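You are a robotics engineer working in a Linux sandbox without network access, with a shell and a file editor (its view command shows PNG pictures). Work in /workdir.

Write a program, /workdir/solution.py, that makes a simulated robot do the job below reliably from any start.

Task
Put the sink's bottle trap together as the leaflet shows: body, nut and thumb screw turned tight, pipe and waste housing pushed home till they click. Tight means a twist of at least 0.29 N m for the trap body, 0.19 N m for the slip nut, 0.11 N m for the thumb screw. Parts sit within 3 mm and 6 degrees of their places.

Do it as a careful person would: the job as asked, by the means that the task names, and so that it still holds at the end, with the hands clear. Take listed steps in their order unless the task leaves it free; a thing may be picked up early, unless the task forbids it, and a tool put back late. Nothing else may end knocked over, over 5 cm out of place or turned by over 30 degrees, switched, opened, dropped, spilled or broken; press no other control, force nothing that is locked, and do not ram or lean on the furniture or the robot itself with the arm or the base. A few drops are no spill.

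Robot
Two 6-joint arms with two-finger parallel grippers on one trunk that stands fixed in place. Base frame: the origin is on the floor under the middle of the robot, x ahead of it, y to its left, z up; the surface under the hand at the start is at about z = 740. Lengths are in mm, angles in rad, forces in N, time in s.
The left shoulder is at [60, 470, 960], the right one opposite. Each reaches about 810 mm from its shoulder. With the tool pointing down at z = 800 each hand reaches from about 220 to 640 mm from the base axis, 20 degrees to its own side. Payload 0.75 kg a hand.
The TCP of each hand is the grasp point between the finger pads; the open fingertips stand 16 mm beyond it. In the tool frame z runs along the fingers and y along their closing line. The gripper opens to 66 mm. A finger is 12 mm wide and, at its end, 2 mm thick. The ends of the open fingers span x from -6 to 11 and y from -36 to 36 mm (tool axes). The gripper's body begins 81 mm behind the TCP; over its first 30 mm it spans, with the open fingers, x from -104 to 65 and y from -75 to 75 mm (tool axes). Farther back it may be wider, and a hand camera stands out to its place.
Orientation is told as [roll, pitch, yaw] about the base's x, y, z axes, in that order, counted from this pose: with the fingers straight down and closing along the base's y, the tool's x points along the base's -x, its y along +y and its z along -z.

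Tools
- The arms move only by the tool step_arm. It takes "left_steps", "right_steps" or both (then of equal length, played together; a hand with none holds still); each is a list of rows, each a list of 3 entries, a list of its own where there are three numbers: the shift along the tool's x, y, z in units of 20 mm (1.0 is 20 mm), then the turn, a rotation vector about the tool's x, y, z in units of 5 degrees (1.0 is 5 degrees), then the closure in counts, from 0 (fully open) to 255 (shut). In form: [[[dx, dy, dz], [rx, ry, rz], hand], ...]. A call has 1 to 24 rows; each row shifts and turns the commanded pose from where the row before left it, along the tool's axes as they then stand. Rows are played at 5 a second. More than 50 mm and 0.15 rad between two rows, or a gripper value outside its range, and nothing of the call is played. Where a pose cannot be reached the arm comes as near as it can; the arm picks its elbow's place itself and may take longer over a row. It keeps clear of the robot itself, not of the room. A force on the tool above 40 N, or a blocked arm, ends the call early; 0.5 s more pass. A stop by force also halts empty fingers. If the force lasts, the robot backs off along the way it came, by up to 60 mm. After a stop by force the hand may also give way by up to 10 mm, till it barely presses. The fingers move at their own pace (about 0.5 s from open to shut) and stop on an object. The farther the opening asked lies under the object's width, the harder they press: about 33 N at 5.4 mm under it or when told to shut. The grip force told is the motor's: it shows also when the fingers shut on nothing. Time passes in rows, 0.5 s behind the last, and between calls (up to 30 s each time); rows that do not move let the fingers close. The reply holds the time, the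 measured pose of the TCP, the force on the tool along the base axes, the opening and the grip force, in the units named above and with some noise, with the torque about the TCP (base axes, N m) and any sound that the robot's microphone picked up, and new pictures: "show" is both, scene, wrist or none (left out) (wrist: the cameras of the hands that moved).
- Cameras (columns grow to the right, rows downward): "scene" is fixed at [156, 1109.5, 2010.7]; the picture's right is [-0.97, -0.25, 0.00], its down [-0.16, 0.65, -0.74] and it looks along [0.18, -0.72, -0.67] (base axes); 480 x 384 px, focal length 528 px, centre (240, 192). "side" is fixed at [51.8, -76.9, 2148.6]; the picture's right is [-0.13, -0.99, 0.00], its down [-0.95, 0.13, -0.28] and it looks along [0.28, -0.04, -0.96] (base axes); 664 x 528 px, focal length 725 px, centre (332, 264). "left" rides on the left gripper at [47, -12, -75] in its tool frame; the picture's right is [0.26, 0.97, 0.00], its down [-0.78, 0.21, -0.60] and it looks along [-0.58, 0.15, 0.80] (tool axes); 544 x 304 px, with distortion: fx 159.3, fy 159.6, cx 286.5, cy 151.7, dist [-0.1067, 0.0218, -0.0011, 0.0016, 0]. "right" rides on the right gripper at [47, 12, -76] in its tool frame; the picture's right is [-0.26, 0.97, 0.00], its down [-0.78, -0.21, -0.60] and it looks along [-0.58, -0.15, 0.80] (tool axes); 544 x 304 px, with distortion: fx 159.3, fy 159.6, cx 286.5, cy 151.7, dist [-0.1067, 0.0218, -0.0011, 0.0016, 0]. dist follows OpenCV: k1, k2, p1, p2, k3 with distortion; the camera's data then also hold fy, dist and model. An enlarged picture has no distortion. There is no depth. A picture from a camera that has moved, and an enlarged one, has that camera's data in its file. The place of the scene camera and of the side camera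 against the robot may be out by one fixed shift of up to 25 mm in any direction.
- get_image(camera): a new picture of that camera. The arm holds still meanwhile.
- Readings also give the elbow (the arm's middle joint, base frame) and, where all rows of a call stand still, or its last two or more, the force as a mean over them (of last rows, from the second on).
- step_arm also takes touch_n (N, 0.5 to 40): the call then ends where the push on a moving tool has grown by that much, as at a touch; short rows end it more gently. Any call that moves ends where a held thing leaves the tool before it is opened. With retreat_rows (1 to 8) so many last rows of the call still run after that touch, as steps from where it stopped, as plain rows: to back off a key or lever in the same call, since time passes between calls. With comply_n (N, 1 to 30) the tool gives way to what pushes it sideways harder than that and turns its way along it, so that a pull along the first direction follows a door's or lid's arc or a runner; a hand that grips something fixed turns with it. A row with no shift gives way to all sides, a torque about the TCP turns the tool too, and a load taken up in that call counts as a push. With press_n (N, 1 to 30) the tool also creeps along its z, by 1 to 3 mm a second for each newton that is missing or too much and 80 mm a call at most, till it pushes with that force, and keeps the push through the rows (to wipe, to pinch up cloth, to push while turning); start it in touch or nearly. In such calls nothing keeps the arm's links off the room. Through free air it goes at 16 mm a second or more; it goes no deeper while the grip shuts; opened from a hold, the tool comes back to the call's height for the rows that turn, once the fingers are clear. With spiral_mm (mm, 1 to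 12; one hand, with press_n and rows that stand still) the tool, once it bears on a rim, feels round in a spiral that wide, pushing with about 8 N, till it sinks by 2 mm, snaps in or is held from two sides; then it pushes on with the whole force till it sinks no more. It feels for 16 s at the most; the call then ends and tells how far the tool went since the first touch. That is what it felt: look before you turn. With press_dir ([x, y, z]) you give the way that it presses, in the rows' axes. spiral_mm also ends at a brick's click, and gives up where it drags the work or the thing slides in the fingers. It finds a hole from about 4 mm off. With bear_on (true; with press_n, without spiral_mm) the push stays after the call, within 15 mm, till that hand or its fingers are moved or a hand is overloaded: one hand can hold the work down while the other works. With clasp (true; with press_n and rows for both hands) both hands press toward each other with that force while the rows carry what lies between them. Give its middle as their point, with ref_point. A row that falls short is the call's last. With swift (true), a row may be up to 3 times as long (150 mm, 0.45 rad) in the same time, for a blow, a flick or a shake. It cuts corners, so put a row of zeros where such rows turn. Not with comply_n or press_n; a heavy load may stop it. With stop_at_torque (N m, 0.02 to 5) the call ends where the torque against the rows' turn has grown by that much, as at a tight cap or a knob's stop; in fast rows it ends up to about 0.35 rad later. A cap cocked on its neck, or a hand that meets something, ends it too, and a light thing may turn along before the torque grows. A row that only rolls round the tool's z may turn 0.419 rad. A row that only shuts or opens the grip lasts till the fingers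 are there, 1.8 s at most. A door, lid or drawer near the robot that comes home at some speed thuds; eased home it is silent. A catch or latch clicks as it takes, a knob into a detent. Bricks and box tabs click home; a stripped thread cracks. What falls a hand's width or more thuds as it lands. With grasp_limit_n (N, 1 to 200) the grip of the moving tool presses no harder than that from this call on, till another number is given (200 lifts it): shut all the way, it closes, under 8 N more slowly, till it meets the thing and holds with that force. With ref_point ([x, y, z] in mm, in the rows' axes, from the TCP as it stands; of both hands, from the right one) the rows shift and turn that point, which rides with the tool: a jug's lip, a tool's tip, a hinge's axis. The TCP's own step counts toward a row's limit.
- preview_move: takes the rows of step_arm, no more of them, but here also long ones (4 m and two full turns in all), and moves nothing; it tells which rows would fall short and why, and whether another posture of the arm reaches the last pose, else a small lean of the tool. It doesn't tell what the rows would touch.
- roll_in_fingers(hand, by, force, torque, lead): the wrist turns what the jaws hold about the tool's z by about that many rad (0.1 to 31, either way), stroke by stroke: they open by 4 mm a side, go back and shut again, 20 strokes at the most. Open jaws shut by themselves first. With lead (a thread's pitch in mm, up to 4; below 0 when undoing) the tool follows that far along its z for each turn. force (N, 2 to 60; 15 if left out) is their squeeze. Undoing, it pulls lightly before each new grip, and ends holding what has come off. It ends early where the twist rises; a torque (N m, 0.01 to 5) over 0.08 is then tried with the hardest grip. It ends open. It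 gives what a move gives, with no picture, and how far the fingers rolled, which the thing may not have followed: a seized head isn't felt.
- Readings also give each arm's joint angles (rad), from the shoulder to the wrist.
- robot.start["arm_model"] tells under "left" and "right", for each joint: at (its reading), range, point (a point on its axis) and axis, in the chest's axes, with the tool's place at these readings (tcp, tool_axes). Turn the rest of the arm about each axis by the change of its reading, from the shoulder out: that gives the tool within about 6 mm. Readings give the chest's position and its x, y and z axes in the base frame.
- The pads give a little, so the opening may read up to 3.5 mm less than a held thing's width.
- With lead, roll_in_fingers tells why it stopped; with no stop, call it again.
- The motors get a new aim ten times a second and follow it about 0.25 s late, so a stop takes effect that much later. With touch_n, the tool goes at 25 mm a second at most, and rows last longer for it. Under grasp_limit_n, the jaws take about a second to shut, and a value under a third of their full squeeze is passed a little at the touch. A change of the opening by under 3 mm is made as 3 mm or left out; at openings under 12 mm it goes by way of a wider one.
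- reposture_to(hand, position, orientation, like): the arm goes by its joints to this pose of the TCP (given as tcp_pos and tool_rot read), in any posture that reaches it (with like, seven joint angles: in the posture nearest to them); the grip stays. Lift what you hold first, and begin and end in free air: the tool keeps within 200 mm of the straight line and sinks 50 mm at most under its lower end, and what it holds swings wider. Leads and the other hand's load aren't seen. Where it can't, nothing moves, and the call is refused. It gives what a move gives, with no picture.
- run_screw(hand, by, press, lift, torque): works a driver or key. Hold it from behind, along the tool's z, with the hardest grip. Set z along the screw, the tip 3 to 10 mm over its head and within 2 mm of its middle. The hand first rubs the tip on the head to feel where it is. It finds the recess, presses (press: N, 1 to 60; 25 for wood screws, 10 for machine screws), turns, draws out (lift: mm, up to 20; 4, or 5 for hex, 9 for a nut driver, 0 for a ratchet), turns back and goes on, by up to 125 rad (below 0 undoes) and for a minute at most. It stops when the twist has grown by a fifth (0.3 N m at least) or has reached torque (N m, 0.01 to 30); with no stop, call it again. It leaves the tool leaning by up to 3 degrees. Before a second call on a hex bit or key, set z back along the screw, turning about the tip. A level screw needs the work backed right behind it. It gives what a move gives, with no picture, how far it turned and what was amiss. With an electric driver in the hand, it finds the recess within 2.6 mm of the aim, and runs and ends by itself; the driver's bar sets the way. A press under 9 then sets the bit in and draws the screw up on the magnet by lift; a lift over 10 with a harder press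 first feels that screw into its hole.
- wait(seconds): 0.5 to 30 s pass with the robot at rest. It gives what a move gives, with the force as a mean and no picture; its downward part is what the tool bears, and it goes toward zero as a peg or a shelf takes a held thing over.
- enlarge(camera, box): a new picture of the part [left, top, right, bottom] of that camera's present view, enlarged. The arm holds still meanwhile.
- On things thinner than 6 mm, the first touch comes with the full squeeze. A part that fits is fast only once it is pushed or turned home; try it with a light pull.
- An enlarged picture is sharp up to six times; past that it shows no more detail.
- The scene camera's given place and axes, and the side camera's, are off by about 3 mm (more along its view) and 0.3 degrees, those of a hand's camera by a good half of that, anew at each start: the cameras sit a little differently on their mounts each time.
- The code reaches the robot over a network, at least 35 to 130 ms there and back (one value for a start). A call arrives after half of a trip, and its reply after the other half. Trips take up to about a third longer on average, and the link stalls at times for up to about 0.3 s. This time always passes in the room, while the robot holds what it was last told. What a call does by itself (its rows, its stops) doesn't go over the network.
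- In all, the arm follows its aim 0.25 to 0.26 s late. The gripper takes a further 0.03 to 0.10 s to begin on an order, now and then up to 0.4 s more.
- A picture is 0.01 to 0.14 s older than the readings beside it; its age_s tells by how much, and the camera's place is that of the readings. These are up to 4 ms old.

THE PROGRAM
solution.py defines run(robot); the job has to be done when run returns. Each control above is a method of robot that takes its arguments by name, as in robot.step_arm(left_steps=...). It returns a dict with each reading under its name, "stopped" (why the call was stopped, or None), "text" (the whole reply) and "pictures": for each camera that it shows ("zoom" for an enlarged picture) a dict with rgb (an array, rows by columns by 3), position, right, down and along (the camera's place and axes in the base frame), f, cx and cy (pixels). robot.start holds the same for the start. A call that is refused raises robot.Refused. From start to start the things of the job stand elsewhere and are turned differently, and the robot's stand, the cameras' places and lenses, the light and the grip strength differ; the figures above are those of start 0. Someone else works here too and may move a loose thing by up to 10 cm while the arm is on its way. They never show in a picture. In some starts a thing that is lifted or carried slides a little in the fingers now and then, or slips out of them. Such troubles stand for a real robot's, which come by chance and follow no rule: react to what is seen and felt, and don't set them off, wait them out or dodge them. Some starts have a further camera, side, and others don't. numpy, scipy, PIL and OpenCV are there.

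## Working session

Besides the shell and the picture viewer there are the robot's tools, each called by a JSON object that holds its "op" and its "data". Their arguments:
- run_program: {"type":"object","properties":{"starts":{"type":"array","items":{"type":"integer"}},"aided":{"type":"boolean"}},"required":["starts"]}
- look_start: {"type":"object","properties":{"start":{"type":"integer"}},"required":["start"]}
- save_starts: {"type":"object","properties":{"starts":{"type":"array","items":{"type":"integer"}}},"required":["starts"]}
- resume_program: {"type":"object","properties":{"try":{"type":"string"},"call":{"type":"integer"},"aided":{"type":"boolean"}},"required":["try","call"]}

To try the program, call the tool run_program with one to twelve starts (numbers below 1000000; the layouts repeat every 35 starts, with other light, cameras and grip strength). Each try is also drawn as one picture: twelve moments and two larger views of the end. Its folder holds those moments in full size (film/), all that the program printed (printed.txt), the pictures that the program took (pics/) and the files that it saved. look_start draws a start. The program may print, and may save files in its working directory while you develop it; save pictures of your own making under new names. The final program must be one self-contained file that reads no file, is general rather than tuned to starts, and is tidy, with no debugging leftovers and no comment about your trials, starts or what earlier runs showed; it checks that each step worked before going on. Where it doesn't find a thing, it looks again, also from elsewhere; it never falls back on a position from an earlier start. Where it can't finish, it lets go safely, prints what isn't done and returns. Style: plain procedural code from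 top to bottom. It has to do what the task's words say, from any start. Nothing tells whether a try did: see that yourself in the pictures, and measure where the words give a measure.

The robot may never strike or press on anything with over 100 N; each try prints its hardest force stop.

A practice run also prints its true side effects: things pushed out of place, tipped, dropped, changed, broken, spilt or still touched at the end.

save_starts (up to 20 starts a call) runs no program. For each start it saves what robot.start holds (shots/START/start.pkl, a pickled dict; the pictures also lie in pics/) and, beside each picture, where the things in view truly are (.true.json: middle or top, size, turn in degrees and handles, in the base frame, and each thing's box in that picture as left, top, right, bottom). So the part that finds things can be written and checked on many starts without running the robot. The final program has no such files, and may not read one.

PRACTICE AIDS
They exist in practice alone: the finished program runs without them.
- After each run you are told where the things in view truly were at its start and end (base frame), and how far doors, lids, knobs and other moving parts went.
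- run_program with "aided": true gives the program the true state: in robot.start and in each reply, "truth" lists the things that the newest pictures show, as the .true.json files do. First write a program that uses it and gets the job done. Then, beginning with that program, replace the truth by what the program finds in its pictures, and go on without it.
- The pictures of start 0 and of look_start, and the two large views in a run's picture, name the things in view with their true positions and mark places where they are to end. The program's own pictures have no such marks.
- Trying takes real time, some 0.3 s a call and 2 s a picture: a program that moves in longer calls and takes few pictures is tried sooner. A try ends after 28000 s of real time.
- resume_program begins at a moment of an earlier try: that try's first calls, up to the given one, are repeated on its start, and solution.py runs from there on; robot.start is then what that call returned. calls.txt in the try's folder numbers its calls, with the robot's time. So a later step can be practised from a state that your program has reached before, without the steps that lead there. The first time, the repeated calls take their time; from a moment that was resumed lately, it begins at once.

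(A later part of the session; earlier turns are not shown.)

```bash
cd /workdir; cat src/1_geometry.py src/2_parts.py
```

```text
"""Puts the bottle trap together in the leaflet's order.

The hand cameras find the parts by fitting their outlines. Every fit also refines a model of
each arm's own errors, so that the arms can be steered by their joint readings.
Lengths are in mm, angles in rad, poses are 4x4 matrices.
"""
import itertools
from types import SimpleNamespace as Record

import cv2
import numpy as np
from numpy.linalg import norm
from scipy.spatial import ConvexHull

# ---------------------------------------------------------------- geometry

X, Y, Z = np.eye(3)
PI = np.pi


def rot(vector):
    return cv2.Rodrigues(np.array(vector, float))[0]


def rotvec(matrix):
    return cv2.Rodrigues(np.array(matrix[:3, :3]))[0].ravel()


def frame(turn=np.eye(3), place=(0, 0, 0)):
    pose = np.eye(4)
    pose[:3, :3], pose[:3, 3] = turn, place
    return pose


def shift(vector):
    return frame(place=vector)


def inv(pose):
    return frame(pose[:3, :3].T, -pose[:3, 3] @ pose[:3, :3])


def apply(pose, points):
    return np.asarray(points) @ pose[:3, :3].T + pose[:3, 3]


def unit(vector):
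    return vector / (norm(vector, axis=-1, keepdims=True) + 1e-12)


def skew(v):
    return np.array([[0, -v[2], v[1]], [v[2], 0, -v[0]], [-v[1], v[0], 0]])


def angle(a, b):
    return np.arccos(np.clip(unit(a) @ unit(b), -1, 1))


def heading(yaw):
    return np.array([np.cos(yaw), np.sin(yaw), 0])


def twisted(pose, twist, about):
    """The pose shifted by twist[:3] and turned by twist[3:] about a point."""
    turn = rot(twist[3:])
    return frame(turn, about + twist[:3] - turn @ about) @ pose


def carry_twist(source, target):
    """Maps a twist about one point to the same motion told about another point."""
    matrix = np.eye(6)
    matrix[:3, 3:] = skew(source - target)
    return matrix


def turn_twist(turn):
    matrix = np.zeros((6, 6))
    matrix[:3, :3] = matrix[3:, 3:] = turn
    return matrix


def pointing(yaw, tilt=0.0, spin=0.0):
    """Tool axes: fingers down, then raised by tilt toward yaw, then rolled by spin."""
    return rot(Z * yaw) @ rot(Y * (PI - tilt)) @ rot(Z * spin)


# ---------------------------------------------------------------- the arms

HANDS = ("left", "right")
OTHER = {"left": "right", "right": "left"}
SIDE = {"left": 1, "right": -1}
SHOULDER = {hand: np.array([60.0, 470 * SIDE[hand], 960]) for hand in HANDS}
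JOINT_AXES = (2, 1, 1, 2, 1, 2)
LINKS = np.array([[0, 0, 0], [59.55, 0, 300], [0, 0, 0], [0, 0, 300], [0, 0, 0], [0, 0, 199.75]])
JOINT_LOW = np.array([-3.0, -1.75, 0.42, -2.95, 0.25, -3.0])
JOINT_HIGH = np.array([3.0, 1.20, 3.05, 2.95, 2.15, 3.0])

# An arm's errors: joint offsets, shift and turn of its foot, shift and turn of its camera.
ERROR_SPREAD = np.tile([.02, .015, .015, .04, .02, .04] + [3] * 3 + [.01] * 3 + [2] * 3 + [.008] * 3, 2)
ERROR_SLOT = {"left": slice(0, 18), "right": slice(18, 36)}

state = Record()


def chain(hand, joints):
    """The tool's pose by the motors' readings, and each joint's axis and place."""
    turn, place, axes, places = np.eye(3), SHOULDER[hand], [], []
    for value, axis, link in zip(joints, JOINT_AXES, LINKS):
        axes.append(turn[:, axis])
        places.append(place)
        turn = turn @ rot((X, Y, Z)[axis] * value)
        place = place + turn @ link
    return frame(turn, place), np.array(axes), np.array(places)


def read_pose(hand, joints):
    return chain(hand, joints)[0]


def jacobian(hand, joints):
    pose, axes, places = chain(hand, joints)
    return np.vstack([np.cross(axes, pose[:3, 3] - places).T, axes.T])


def read_joints(hand, pose):
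    """The joints at which the motors would read this pose; None out of reach."""
    wrist = apply(pose, -LINKS[5]) - SHOULDER[hand]
    upper, fore, crank = norm(LINKS[1]), norm(LINKS[3]), np.arctan2(LINKS[1, 0], LINKS[1, 2])
    cosine = (wrist @ wrist - upper ** 2 - fore ** 2) / (2 * upper * fore)
    if abs(cosine) > 1:
        return None
    bend = np.arccos(cosine)
    waist = np.arctan2(wrist[1], wrist[0])
    lean = np.arctan2(norm(wrist[:2]), wrist[2]) - np.arctan2(fore * np.sin(bend), upper + fore * cosine)
    m = (rot(Z * waist) @ rot(Y * (lean + bend))).T @ pose[:3, :3]
    return np.array([waist, lean - crank, bend + crank, np.arctan2(m[1, 2], m[0, 2]),
                     np.arccos(np.clip(m[2, 2], -1, 1)), np.arctan2(m[2, 1], -m[2, 0])])


def joints_near(hand, joints, pose, hold):
    """The joints that read this pose, found from close ones; hold weighs keeping to those."""
    now, scale = read_pose(hand, joints), np.repeat([1 / 200, 1], 3)
    miss = np.r_[pose[:3, 3] - now[:3, 3], rotvec(pose @ inv(now))] * scale
    system = np.vstack([jacobian(hand, joints) * scale[:, None], hold * np.eye(6)])
    return joints + np.linalg.lstsq(system, np.r_[miss, np.zeros(6)], rcond=None)[0]


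def foot_pose(hand):
    return twisted(np.eye(4), state.errors[ERROR_SLOT[hand]][6:12], SHOULDER[hand])


def tool_pose(hand, joints=None):
    """Where the tool truly is at these joint readings."""
    joints = state.joints[hand] if joints is None else joints
    return foot_pose(hand) @ read_pose(hand, joints + state.errors[ERROR_SLOT[hand]][:6])


def joints_for(hand, pose):
    """The joint readings that truly put the tool at this pose; None where there are none."""
    joints = read_joints(hand, inv(foot_pose(hand)) @ pose)
    if joints is None:
        return None
    joints = joints - state.errors[ERROR_SLOT[hand]][:6]
    return joints if (joints > JOINT_LOW).all() and (joints < JOINT_HIGH).all() else None


def camera_mount(hand):
    mount = state.mount[hand]
    return twisted(mount, state.errors[ERROR_SLOT[hand]][12:], mount[:3, 3])


def bearing(hand, place):
    return np.arctan2(place[1] - SHOULDER[hand][1], place[0] - SHOULDER[hand][0])


def reach(hand, place):
    return norm((place - SHOULDER[hand])[:2])


# ---------------------------------------------------------------- the parts' shapes

TABLE_TOP, BOARD_TOP = 740.0, 752.0

# Sections of the round parts: radius, height, and whether that corner shows as an edge
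# (-1: neither it nor the side that follows is a real outline).
PROFILES = {
    "bowl": [(0, 0, 0), (26, 0, 1), (26, 27, 0), (29, 27, 1), (29, 30, 1), (24.3, 30, 0), (24.3, 41.2, 1),
             (23, 43, 1), (20.9, 43, 1), (20.9, 3, 0), (0, 3, 0)],
    "seal": [(25, 0, 0), (28.5, 0, 1), (28.5, 3, 1), (25, 3, 1)],
    "body": [(25.4, 0, 1), (28.5, 0, 1), (28.5, 14.2, 1), (27.8, 14.2, 0), (27.7, 59.7, 1), (25.6, 61.7, 1),
             (23.1, 61.7, 0), (23.1, 78, 1), (20.7, 78, 1), (20.7, 74.5, 0), (16.4, 74.5, 1), (16.4, 58, 0),
             (24.7, 58, 0)],
    "washer": [(16.4, 0, 0), (20.5, 0, 1), (20.5, 6, 1), (17.5, 6, 1), (16.4, 5, 1)],
    "nut": [(24.2, 0, 1), (27.5, 0, 1), (27.5, 18, 1), (26.5, 19, 0), (18, 19, 1), (16.4, 18, 0), (16.4, 16, 1),
            (24.2, 16, 0)],
    "pipe": [(13, 0, 1), (15, 0, 1), (16, 1.2, 1), (16, 67, 0), (19, 67, 1), (19, 71, 1), (16, 71, 0),
             (16, 83.8, 1), (15, 85, 1), (13, 85, 1)],
    "housing": [(16.7, 0, 0), (19.8, 0, 1), (19.8, 18.4, 0), (28.5, 27, 1), (28.5, 36, 1), (21.2, 36, 0),
                (21.2, 38, 1), (20.4, 39, 1), (18.2, 39, 1), (18.2, 20, 0)],
    "gasket": [(22, 0, 0), (28.5, 0, 1), (28.5, 4, 1), (22, 4, 1)],
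    "strainer": [(3.8, 0, 0), (17, 0, 1), (17, 9.5, 0), (29, 9.5, 1), (29, 11, 0), (28.2, 12, 1), (16.4, 12, 1),
                 (15.6, 11, 0), (15.6, 2, 0), (3.8, 2, 1)],
    "screw": [(0, 0, 0), (2, 0, 1), (3, 1, 0), (3, 14, 0), (7, 14, 1), (7, 25, 0), (12, 25, 1), (12, 36.2, 1),
              (11, 37, 1), (0, 37, 0)],
    "block": [(3.7, 0, 0), (15, 0, -1), (15, 16, 0), (3.7, 16, 1)],
    **{ring + " peg": [(0, 0, 0), (radius, 0, 0), (radius, 15, 1), (0, 15, 0)]
       for ring, radius in (("seal", 23), ("washer", 14.4), ("gasket", 20))},
}
FIXTURES = {"seal peg": (-60, 130), "washer peg": (-60, 220), "gasket peg": (-60, -130), "block": (-10, -310)}
BOARD_HALF = np.array([170, 380])
OUTLET = [(12.4, 20, 0), (16.1, 20, 0), (16.1, 51.6, 1), (12.4, 51.6, 1)]
BOSS = [(3, 20, 0), (7, 20, -1), (7, 28, 1), (3.3, 28, 1)]


def make_shape(pieces, lines=()):
    """Round pieces, each with its pose in the shape's frame, and straight edges."""
    pieces = [(np.array(profile, float), pose) for profile, pose in pieces]
    rims = [apply(pose, [r * heading(yaw) + z * Z for r, z, _ in profile for yaw in np.arange(16) * PI / 8])
            for profile, pose in pieces]
    points = np.vstack(rims + [np.array(line) for line in lines])
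    hull = points[ConvexHull(points).vertices]
    middle = Z * (hull[:, 2].min() + hull[:, 2].max()) / 2
    drums = [(inv(pose), np.array([(max(a[0], b[0]), a[1], b[1]) for a, b in zip(profile, profile[1:]) if b[1] > a[1]]))
             for profile, pose in pieces]
    return Record(pieces=pieces, lines=lines, hull=hull, drums=drums, middle=middle, height=hull[:, 2].max(),
                  size=norm(hull - middle, axis=1).max())


def part_shape(name):
    pieces, lines = [(PROFILES[name], np.eye(4))], []
    if name == "body":
        pieces.append((OUTLET, frame(rot(Y * PI / 2), Z * 37.7)))
    if name == "housing":
        pieces.append((BOSS, np.eye(4)))
    if name == "block":
        corners = [21.2 * heading(PI / 4 + k * PI / 2) + 16 * Z for k in range(5)]
        lines = list(zip(corners, corners[1:]))
    return make_shape(pieces, lines)


SHAPES = {name: part_shape(name) for name in PROFILES}


def ray_hits(shape, origins, ways):
    """How far along each ray it crosses the shape's faces (nan for a miss)."""
    found = []
    for profile, pose in shape.pieces:
        a, b = profile[:, :2], np.roll(profile[:, :2], -1, 0)
        flat = a[:, 1] == b[:, 1]
        slope = (b[:, 0] - a[:, 0]) / np.where(flat, 1, b[:, 1] - a[:, 1])
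        px, py, pz = apply(inv(pose), origins).T[:, :, None]
        dx, dy, dz = (ways @ pose[:3, :3]).T[:, :, None]
        r0, r1 = a[:, 0] + slope * (pz - a[:, 1]), slope * dz
        qa, qb, qc = dx * dx + dy * dy - r1 * r1, px * dx + py * dy - r0 * r1, px * px + py * py - r0 * r0
        with np.errstate(all="ignore"):
            root = np.sqrt(qb * qb - qa * qc)
            for t in ((root - qb) / qa, (-root - qb) / qa):
                z = pz + t * dz
                found.append(np.where(~flat & ((z - a[:, 1]) * (z - b[:, 1]) <= 0), t, np.nan))
            t = (a[flat, 1] - pz) / dz
            r = np.hypot(px + t * dx, py + t * dy)
            found.append(np.where((r - a[flat, 0]) * (r - b[flat, 0]) <= 0, t, np.nan))
    return np.hstack(found)


def piece_edges(profile, eye, gap):
    """Rows of point, direction and outward normal along a round piece's rims and flanks."""
    sides = np.roll(profile[:, :2], -1, 0) - profile[:, :2]
    lengths = norm(sides, axis=1)
    normals = np.c_[sides[:, 1], -sides[:, 0]] / lengths[:, None]
    rows = []
    for i, (r, z, shows) in enumerate(profile):
        if shows > 0:
            count = max(12, int(2 * PI * r / gap))
            yaw = np.arange(count) * 2 * PI / count
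            out = np.stack([np.cos(yaw), np.sin(yaw), 0 * yaw], 1)
            corner = normals[i] + normals[i - 1]
            rows.append(np.stack([r * out + z * Z, out @ skew(-Z), corner[0] * out + corner[1] * Z], 1))
        if shows >= 0 and normals[i, 0] > .3 and lengths[i] > 1.2:
            cosine = (r - normals[i, 1] / normals[i, 0] * (eye[2] - z)) / (norm(eye[:2]) + 1e-9)
            for sign in (1, -1) if abs(cosine) < 1 else ():
                out = heading(np.arctan2(eye[1], eye[0]) + sign * np.arccos(cosine))
                along = sides[i, 0] * out + sides[i, 1] * Z
                count = max(1, int(lengths[i] / gap))
                flank = np.tile([r * out + z * Z, along / lengths[i], normals[i, 0] * out + normals[i, 1] * Z],
                                (count, 1, 1))
                flank[:, 0] += (np.arange(count)[:, None] + .5) / count * along
                rows.append(flank)
    return np.concatenate(rows)


def outline(shape, pose, gap):
    """The edges that a camera sees of a shape at this pose in its frame: points, directions, weights."""
    eye = inv(pose)[:3, 3]
    rows = []
    for profile, place in shape.pieces:
        rows.append(piece_edges(profile, apply(inv(place), eye), gap) @ place[:3, :3].T)
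        rows[-1][:, 0] += place[:3, 3]
    for a, b in shape.lines:
        rows.append([[point, unit(b - a), Z] for point in np.linspace(a, b, int(norm(b - a) / gap))])
    points, ways, normals = np.concatenate(rows).transpose(1, 0, 2)
    hits = ray_hits(shape, points + .03 * normals, unit(eye - points))
    seen = ~(hits > 0).any(1)
    weights = np.where(~(hits < 0).any(1), 1, np.where((hits > -1.5).any(1), .4, .8))
    return apply(pose, points[seen]), ways[seen] @ pose[:3, :3].T, weights[seen]


# A finger's corners in the tool frame, y counted outward from its pad.
FINGER = np.array([(x, y, z) for xs, ys, z in (((-6, 8), (0, 3), 16), ((-19, 19), (2, 28), -40), ((-21, 21), (0, 42), -70))
                   for x in xs for y in ys], float)


def finger_points(width):
    """Points on the outside of each finger, the closer together the nearer its tip."""
    rims = [np.vstack([rim, (rim[:2] + rim[2:]) / 2]) for rim in FINGER.reshape(3, 4, 3)]
    points = np.vstack([rims[0] + (rims[1] - rims[0]) * part for part in (0, .07, .15, .25, .35, .5, .7, 1)] + rims[2:])
    return [(points + Y * width / 2) * [1, sign, 1] for sign in (1, -1)]


# ---------------------------------------------------------------- where things are

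def new_thing(name, pose, spread, hand=None):
    """A belief about a part's pose: in the room, or in the tool frame of the hand that holds it."""
    shape = state.shapes[name]
    spread = np.array(spread, float)
    return Record(name=name, shape=shape, hand=hand, guess=pose, spread=spread, twist=np.zeros(6), sightings=[],
                  pivot=12 * Z if hand else apply(pose, shape.middle), gain=np.zeros((6, 36)), cov=np.diag(spread ** 2))


def own_pose(thing):
    return twisted(thing.guess, thing.twist, thing.pivot)


def pose_of(thing):
    return tool_pose(thing.hand) @ own_pose(thing) if thing.hand else own_pose(thing)


def middle_of(thing):
    return apply(pose_of(thing), thing.shape.middle)


def arm_effect(hand, joints, point):
    """How a point that rides on the tool moves with the arm's joint and foot errors."""
    _, axes, places = chain(hand, joints + state.errors[ERROR_SLOT[hand]][:6])
    return np.hstack([np.vstack([np.cross(axes, point - places).T, axes.T]), carry_twist(SHOULDER[hand], point)])


def expected_view(thing, view):
    """The thing's pose in a camera's frame, and how that depends on the arms' errors and its own."""
    tool = tool_pose(view.hand, view.joints[view.hand])
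    camera = tool @ camera_mount(view.hand)
    parent = tool_pose(thing.hand, view.joints[thing.hand]) if thing.hand else np.eye(4)
    pose = parent @ own_pose(thing)
    middle = apply(pose, thing.shape.middle)
    by_arms = np.zeros((6, 36))
    by_arms[:, ERROR_SLOT[view.hand]] = -np.hstack([arm_effect(view.hand, view.joints[view.hand], middle),
                                                    carry_twist(camera[:3, 3], middle) @ turn_twist(tool[:3, :3])])
    if thing.hand:
        by_arms[:, ERROR_SLOT[thing.hand]][:, :12] += arm_effect(thing.hand, view.joints[thing.hand], middle)
    by_own = carry_twist(apply(parent, thing.pivot + thing.twist[:3]), middle) @ turn_twist(parent[:3, :3])
    to_camera = turn_twist(camera[:3, :3].T)
    return inv(camera) @ pose, to_camera @ by_arms, to_camera @ by_own


def pose_gap(shape, a, b):
    """The twist about the shape's middle that leads from pose b to pose a."""
    return np.r_[apply(a, shape.middle) - apply(b, shape.middle), rotvec(a @ inv(b))]


def adjust(rounds=2):
    """Fits the arms' errors and the things' poses to all sightings so far."""
    for _ in range(rounds):
        normal, pull = np.diag(ERROR_SPREAD ** -2), -state.errors / ERROR_SPREAD ** 2
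        for thing in state.sighted:
            block, side = np.zeros((42, 42)), np.zeros(42)
            for sighting in thing.sightings:
                pose, by_arms, by_own = expected_view(thing, sighting)
                miss = sighting.offset - pose_gap(thing.shape, pose, sighting.pose)
                sighting.misfit = miss @ sighting.weight @ miss
                effect = np.hstack([by_arms, by_own])
                weighed = effect.T @ sighting.weight / (1 + sighting.age * sighting.misfit / 20)
                block += weighed @ effect
                side += weighed @ miss
                sighting.age = 1
            thing.cov = np.linalg.inv(block[36:, 36:] + np.diag(thing.spread ** -2))
            thing.gain = thing.cov @ block[36:, :36]
            step = thing.cov @ (side[36:] - thing.twist / thing.spread ** 2)
            thing.twist = thing.twist + step
            normal += block[:36, :36] - block[:36, 36:] @ thing.gain
            pull += side[:36] - block[:36, 36:] @ step
        state.errors_cov = np.linalg.inv(normal)
        step = state.errors_cov @ pull
        state.errors = state.errors + step
        for thing in state.sighted:
            thing.twist = thing.twist - thing.gain @ step


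def add_sighting(thing, sighting):
    if not thing.sightings:
        state.sighted.append(thing)
    thing.sightings.append(sighting)
    adjust()
```

```bash
cd /workdir; cat src/4_motion.py src/6_handling.py
```

```text
# ---------------------------------------------------------------- moving

OPEN = 66.0
TRAVEL_FLOOR = BOARD_TOP + 43
PARKED = {hand: np.array([.1 * SIDE[hand], -.45, 1.8, 0, 1.79, 0]) for hand in HANDS}

# The gripper behind its fingers, as balls in the tool frame: x, y, z, radius.
GRIPPER_BALLS = np.array(
    [(x, y, z, 15) for x in (-10, 12) for y in (-62, -31, 0, 31, 62) for z in (-94, -112)]
    + [(-84, 0, -104, 27), (-50, 0, -120, 22), (47, 0, -82, 18), (0, 0, -140, 34), (0, 0, -172, 34), (0, 0, -200, 38)],
    float)


class Trouble(Exception):
    """A step did not go as planned."""


def arm_balls(hand, joints, width):
    """Centres and radii of balls that stand for the fingers, the gripper and the forearm."""
    tool, _, places = chain(hand, joints + state.errors[ERROR_SLOT[hand]][:6])
    fingers = np.vstack(finger_points(width))
    centres = np.vstack([apply(tool, fingers), apply(tool, GRIPPER_BALLS[:, :3]), np.linspace(places[4], places[2], 7)[1:]])
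    return apply(foot_pose(hand), centres), np.r_[np.zeros(len(fingers)), GRIPPER_BALLS[:, 3], [42] * 6]


def held_by(hand):
    return next((thing for thing in state.things.values() if thing.hand == hand), None)


def distance_to(thing, points):
    """Distance from points to the drums that enclose the thing."""
    distances, local = [], apply(inv(pose_of(thing)), points)
    for to_piece, drums in thing.shape.drums:
        x, y, z = apply(to_piece, local).T[:, :, None]
        out = np.array([np.hypot(x, y) - drums[:, 0], np.maximum(z - drums[:, 2], drums[:, 1] - z)])
        distances.append(norm(np.maximum(out, 0), axis=0) + np.minimum(out.max(0), 0))
    return np.hstack(distances).min(1)


def clearance(hand, joints, width=None, spare=(), at_work=False):
    """The least room between an arm with its load and the board, the leaflet, the things and the other arm.

    At work, the load is not counted and the fingers may come right down to the table."""
    centres, radii = arm_balls(hand, joints, state.width[hand] if width is None else width)
    load = held_by(hand)
    if load and not at_work:
        points = apply(tool_pose(hand, joints) @ own_pose(load), load.shape.hull)
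        centres, radii = np.vstack([centres, points]), np.r_[radii, np.zeros(len(points))]
    room = centres[:, 2] - (np.where(radii == 0, TABLE_TOP - 50, BOARD_TOP) if at_work else TRAVEL_FLOOR)
    beyond = centres[:, 0] - state.leaflet_x - .36 * (np.minimum(centres[:, 2], 1005) - TABLE_TOP)
    room = np.minimum(room, np.maximum.reduce([-beyond, centres[:, 2] - 1010, state.leaflet_y - centres[:, 1]]))
    for thing in state.things.values():
        if thing is not load and thing.name not in spare:
            if (norm(centres - middle_of(thing), axis=1) - radii).min() < thing.shape.size + 40:
                room = np.minimum(room, distance_to(thing, centres))
    if "arm" not in spare:
        others, sizes = arm_balls(OTHER[hand], state.joints[OTHER[hand]], state.width[OTHER[hand]])
        room = np.minimum(room, (norm(centres[:, None] - others, axis=2) - sizes).min(1) - 5)
    return min((room - radii).min(), 40)


def note(reply):
    """Keeps the readings of a reply; the tool's pose gives the joints their last digits."""
    for hand in HANDS:
        roll, pitch, yaw = reply[hand + "_tool_rot"]
        turn = rot(Z * yaw) @ rot(Y * pitch) @ rot(X * roll) @ pointing(0)
        joints = np.array(reply[hand + "_joint angles"])[[0, 1, 3, 4, 5, 6]]
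        joints[[0, 3, 5]] *= -SIDE[hand]
        state.joints[hand] = joints_near(hand, joints, frame(turn, reply[hand + "_tcp_pos"]), 1)
        state.width[hand] = reply[hand + "_gripper_width"]
    state.reply = reply


def play(hand, aims, **options):
    """Sends the arm's aim through these poses (as the motors read them). Tells whether it got through."""
    closure = int(round(255 * (1 - state.opening[hand] / OPEN)))
    rows = []
    for aim in aims:
        step = inv(state.aim[hand]) @ aim
        rows.append([np.round(step[:3, 3] / 20, 6).tolist(), np.round(np.degrees(rotvec(step)) / 5, 6).tolist(), closure])
        state.aim[hand] = aim
    for first in range(0, len(rows), 24):
        note(state.robot.step_arm(**{hand + "_steps": rows[first:first + 24]}, **options))
        if state.reply["stopped"]:
            state.aim[hand] = read_pose(hand, state.joints[hand])
            return False
    return True


def pause(hand, rows=1):
    play(hand, [state.aim[hand]] * rows)


def joint_path(hand, corners, stride):
    """Joint readings along straight legs in joint space, easing in and out, each step a legal row."""
    dense = np.vstack([corners[:1]] + [np.linspace(a, b, 13)[1:] for a, b in zip(corners, corners[1:])])
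    poses = [read_pose(hand, joints) for joints in dense]
    steps = [max(norm(a[:3, 3] - b[:3, 3]) / stride, norm(rotvec(inv(a) @ b)) / .125, np.abs(turn).max() / .2, 1e-6)
             for a, b, turn in zip(poses, poses[1:], np.diff(dense, axis=0))]
    gone = np.r_[0, np.cumsum(steps)]
    count = int(gone[-1] + 2.2)
    pace = np.minimum(1, .45 * np.minimum(np.arange(count) + 1, count - np.arange(count)))
    stops = np.cumsum(pace) / pace.sum() * gone[-1]
    return np.array([np.interp(stops, gone, column) for column in dense.T]).T


def raised(hand, joints, lift):
    """Joints with the tool this much higher, drawn in toward the shoulder if the reach asks for it."""
    pose = tool_pose(hand, joints)
    for back in (0, .3, .7, 1.2):
        higher = joints_for(hand, shift(lift * (Z - back * heading(joints[0]))) @ pose)
        if higher is not None and np.abs(higher - joints).max() < 1:
            return higher
    return joints - [0, lift / 500, 0, 0, 0, 0]


def find_path(hand, goal, spare=()):
    start = state.joints[hand]
    ends = [(tool_pose(hand, joints)[:3, 3], clearance(hand, joints, spare=spare)) for joints in (start, goal)]
    routes = [[start, raised(hand, start, a), raised(hand, goal, b), goal]
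              for a, b in ((0, 0), (40, 0), (0, 40), (40, 40), (110, 30), (30, 110), (110, 110), (230, 40), (40, 230),
                           (230, 230))]
    routes += [[start, raised(hand, start, lift), PARKED[hand], raised(hand, goal, lift), goal] for lift in (60, 200)]
    for route in routes:
        for joints in joint_path(hand, route, 15):
            place = tool_pose(hand, joints)[:3, 3]
            needed = min([22] + [room - 3 + .2 * norm(place - end) for end, room in ends])
            if clearance(hand, joints, spare=spare) < needed:
                break
        else:
            return joint_path(hand, route, 20 if held_by(hand) else 36)
    return None


def travel(hand, goal):
    """Takes an arm to these joints through free air, moving the other one aside if it is in the way."""
    path = find_path(hand, goal) if clearance(hand, goal) >= min(20, clearance(hand, goal, spare=["arm"])) else None
    if path is None and np.abs(state.joints[OTHER[hand]] - PARKED[OTHER[hand]]).max() > .2 and goal is not PARKED[hand]:
        travel(OTHER[hand], PARKED[OTHER[hand]])
        path = find_path(hand, goal)
    if path is None:
        raise Trouble(f"the {hand} arm has no free way")
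    aims = [read_pose(hand, joints) for joints in path]
    if not play(hand, [read_pose(hand, state.joints[hand])] + aims + aims[-1:]):
        raise Trouble(f"the {hand} arm was stopped: {state.reply['stopped']}")


def park(hand):
    if np.abs(state.joints[hand] - PARKED[hand]).max() > .2:
        travel(hand, PARKED[hand])


def slide(hand, vector, stride=8.0, **options):
    """Shifts the arm's aim along a straight line without turning it."""
    count = int(norm(vector) / stride) + 1
    return play(hand, [shift(vector * (k + 1) / count) @ state.aim[hand] for k in range(count)], **options)


def start_up(robot):
    state.robot, state.joints, state.width = robot, {}, {}
    note(robot.start)
    state.lens = robot.start["pictures"]
    state.aim = {hand: read_pose(hand, state.joints[hand]) for hand in HANDS}
    state.mount = {hand: inv(state.aim[hand]) @ picture_pose(state.lens[hand]) for hand in HANDS}
    state.opening = {hand: OPEN for hand in HANDS}
    state.errors, state.errors_cov = np.zeros(36), np.diag(ERROR_SPREAD ** 2)
    state.things, state.sighted, state.wood = {}, [], {}
    state.shapes, state.on_pegs = dict(SHAPES), set(RINGS)
    state.leaflet_x, state.leaflet_y = 570, -1000


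# ---------------------------------------------------------------- steering

HOVER = 65.0
# How far each joint sags, and how far friction lets it trail its aim.
SAG = np.array([0, .01, 0, 0, 0, 0])
SLACK = np.array([.004, .014, .007, .003, .004, .003])


def push_on(hand, way=-Z):
    return -np.dot(state.reply[hand + "_force"], way)


def approach_way(tool):
    """As near straight down as the fingers can go without moving along their closing line."""
    return unit(tool[2, 1] * tool[:3, 1] - Z)


def come_over(hand, goal, height=HOVER):
    """Brings the tool over a pose and some way down, which takes up the joints' slack, and sets it straight."""
    way = approach_way(goal)
    joints = joints_for(hand, shift(-height * way) @ goal)
    if joints is None:
        raise Trouble(f"the {hand} arm cannot reach its place")
    travel(hand, joints)
    slide(hand, 22 * way)
    straighten(hand, goal)


def straighten(hand, goal):
    for _ in range(2):
        tool, way = tool_pose(hand), approach_way(goal)
        miss, turn = goal[:3, 3] - tool[:3, 3], rotvec(goal @ inv(tool))
        aside = miss - (miss @ way) * way
        if norm(turn) > .009 or norm(aside) > 3:
            aim = state.aim[hand]
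            play(hand, [twisted(aim, np.r_[aside + 3 * way, turn] * part, aim[:3, 3]) for part in (.4, .7, 1)])


def steer(hand, tip, target, way=-Z, bear=5):
    """Brings a point of the tool to a target in short steps, correcting sideways no faster than keeps
    the joints sliding one way. Tells whether it got there before something pushed back by `bear` N."""
    pushes = [push_on(hand, way)]
    for _ in range(70):
        miss = target - apply(tool_pose(hand), tip)
        if miss @ way < .6:
            return True
        step = np.clip(.25 * miss @ way, min(1.5, miss @ way), 8)
        across = heading(state.joints[hand][0] + PI / 2)
        aside = miss - (miss @ way) * way
        sideways = aside @ across
        outward = aside - sideways * across
        correction = outward * min(.7, .28 * step / (norm(outward) + 1e-6)) + .5 * sideways * across * (abs(sideways) > .3)
        if not slide(hand, step * way + correction, 10) or push_on(hand, way) > np.median(pushes) + bear:
            return False
        pushes.append(push_on(hand, way))
    return False


def back_off(hand, distance=HOVER):
    """Draws the tool straight back the way it came, as far as the arm reaches."""
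    tool = tool_pose(hand)
    heights = [height for height in (0, 0, 2, 5, 9, 14, *range(21, 200, 10)) if height < distance] + [distance]
    path = [joints_for(hand, shift(-approach_way(tool) * height) @ tool) for height in heights]
    path = [state.joints[hand]] + [joints for joints in path[1:] if joints is not None]
    rates = [np.linalg.solve(jacobian(hand, joints), np.r_[-approach_way(tool), 0, 0, 0]) for joints in path]
    play(hand, [read_pose(hand, joints - SAG + SLACK * np.tanh(rate / .0003)) for joints, rate in zip(path, rates)])


# ---------------------------------------------------------------- grips

FINGERTIP = 16.0
# Where a part is held: piece, height on its axis, radius there, and how far the fingertips reach past.
HOLDS = {"bowl": [(0, 38.5, 24.3, 4), (0, 28.5, 29, 8)], "seal": [(0, 1.5, 28.5, 2)],
         "body": [(0, 71, 23.1, 7), (0, 8, 28.5, 9), (1, 44, 16.1, 7)], "washer": [(0, 4, 20.5, 2)],
         "nut": [(0, 10, 27.5, 8)], "pipe": [(0, 78.5, 16, 6), (0, 45, 16, 9), (0, 20, 16, 9)],
         "housing": [(0, 31.5, 28.5, 9)], "gasket": [(0, 2, 28.5, 2.5)], "strainer": [(0, 10.3, 29, 4)],
         "screw": [(0, 31, 12, 7)]}
SQUEEZE = {"seal": 18, "washer": 18, "gasket": 18}


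def grips(name, pitches):
    """Ways to hold a part across a diameter, the fingers pitched by these angles from its axis."""
    thing, found = state.things[name], []
    pose = pose_of(thing)
    for rank, (piece, height, radius, bite) in enumerate(state.holds[name]):
        place = thing.shape.pieces[piece][1] @ shift(Z * height)
        up = (pose @ place)[2]
        for spin, pitch in itertools.product(np.arctan2(up[1], up[0]) + np.arange(24) * PI / 12, pitches):
            grip = place @ frame(pointing(spin, pitch)) @ shift([-1, 0, bite - FINGERTIP])
            tool = pose @ grip
            tilt, slant = angle(tool[:3, 2], -Z), abs(tool[2, 1])
            if tilt < 1.1 and slant < .51:
                found.append(Record(pose=grip, width=2 * radius, opening=min(OPEN, 2 * radius + 18), bite=bite, pitch=pitch,
                                    cost=.3 * rank + tilt ** 2 + 2 * slant + .4 * pitch ** 2))
    return found


def room_for(hand, tool, opening, name):
    """How easily the tool can come down to this pose at a part: a cost, or None if it cannot."""
    path = [joints_for(hand, shift(-height * approach_way(tool)) @ tool) for height in (0, HOVER / 2, HOVER + 5)]
    if any(joints is None or joints[4] < .45 or joints[2] < .45 or abs(joints[5]) > 2.9 for joints in path):
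        return None
    room = min(clearance(hand, joints, opening, [name, name + " peg", "arm"], True) for joints in path)
    return 2 / room + .03 * path[0][5] ** 2 + .1 / path[0][4] if room > 2.5 else None


def usable_grips(hand, name, pitches):
    """The grips that this hand can take on the part as it lies, the easiest first."""
    thing, usable = state.things[name], []
    for grip in grips(name, pitches):
        tool = pose_of(thing) @ grip.pose
        fingers = apply(tool, np.vstack(finger_points(grip.width + 1) + finger_points(grip.opening)))
        ground = np.where((np.abs(apply(inv(state.board), fingers)[:, :2]) < BOARD_HALF + 4).all(1), BOARD_TOP, TABLE_TOP)
        if (fingers[:, 2] - ground).min() > (-1 if name in RINGS else 1.5) and distance_to(thing, fingers).min() > 0:
            cost = room_for(hand, tool, grip.opening, name)
            if cost is not None:
                grip.cost += cost
                usable.append(grip)
    return sorted(usable, key=lambda grip: grip.cost)


def set_fingers(hand, opening, force=200):
    state.opening[hand] = opening
    play(hand, [state.aim[hand]] * 3, grasp_limit_n=force)


class Lost(Trouble):
    """A part is not where it was believed to be."""

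    def __init__(self, name):
        super().__init__(f"the {name} is not where it was")
        self.name = name


def check(hand, name, spread):
    """Looks at a thing from where the hand is, and raises Lost if it is not within spread of its place."""
    if not any(sight(picture_with(hand, [name], margin), name, spread) for margin in (10, 25)):
        raise Lost(name)


def pick(hand, name, grip):
    pad = Z * (FINGERTIP - grip.bite)
    state.opening[hand] = grip.opening
    come_over(hand, pose_of(state.things[name]) @ grip.pose)
    for short in (22, 0):
        check(hand, name, NUDGED)
        goal = pose_of(state.things[name]) @ grip.pose
        steer(hand, pad, apply(goal, pad) - short * approach_way(goal), approach_way(goal))
    if norm(apply(goal, pad) - apply(tool_pose(hand), pad)) > 5:
        back_off(hand)
        raise Trouble(f"the fingers did not get round the {name}")
    set_fingers(hand, max(grip.width - 12, 0), SQUEEZE.get(name, 200))
    state.things[name] = new_thing(name, inv(tool_pose(hand)) @ pose_of(state.things[name]), SLID, hand)
    state.on_pegs.discard(name)
    state.grip = grip
    back_off(hand)
    check(hand, name, SLID)


def let_go(hand):
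    thing = held_by(hand)
    pose = pose_of(thing)
    set_fingers(hand, state.grip.opening)
    state.things[thing.name] = new_thing(thing.name, pose, [2, 2, 2, .04, .04, .05])


def put_down(hand, name, pose):
    come_over(hand, pose @ inv(own_pose(state.things[name])))
    check(hand, name, SLID)
    held = own_pose(state.things[name])
    goal = pose @ inv(held)
    straighten(hand, goal)
    steer(hand, held[:3, 3], pose[:3, 3] - Z, bear=3)
    let_go(hand)
    back_off(hand)
    check(hand, name, NUDGED)


def free_spots(name, cost):
    """Places on the board with room for this part and the fingers round it, the cheapest first."""
    grid = [(x, y, 0) for x in np.arange(-130, 131, 10) for y in np.arange(-330, 331, 15)]
    spots = apply(state.board, grid)
    room = np.min([distance_to(thing, spots + Z * height) for thing in state.things.values() if thing.name != name
                   for height in (12, 30)], 0) - state.shapes[name].size
    costs = [cost(spot) + 2 * max(0, 25 - gap) if gap > 6 else np.inf for spot, gap in zip(spots, room)]
    chosen = []
    for index in np.argsort(costs):
        if np.isfinite(costs[index]) and len(chosen) < 6 and all(norm(spots[index] - spot) > 35 for spot in chosen):
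            chosen.append(spots[index])
    return chosen


def move_part(hand, name, pitches, goals):
    """Takes a part to one of these poses, turned about the vertical as suits the arm. Tells whether there is a way."""
    for grip in usable_grips(hand, name, pitches)[:12]:
        for goal in goals:
            middle = apply(goal, state.shapes[name].middle)
            poses = [twisted(goal, np.r_[0, 0, 0, Z * yaw], middle) for yaw in np.arange(18) * PI / 9]
            costs = [room_for(hand, pose @ grip.pose, grip.opening, name) or np.inf for pose in poses]
            if min(costs) < np.inf:
                pick(hand, name, grip)
                put_down(hand, name, poses[np.argmin(costs)])
                return True
    return False
```

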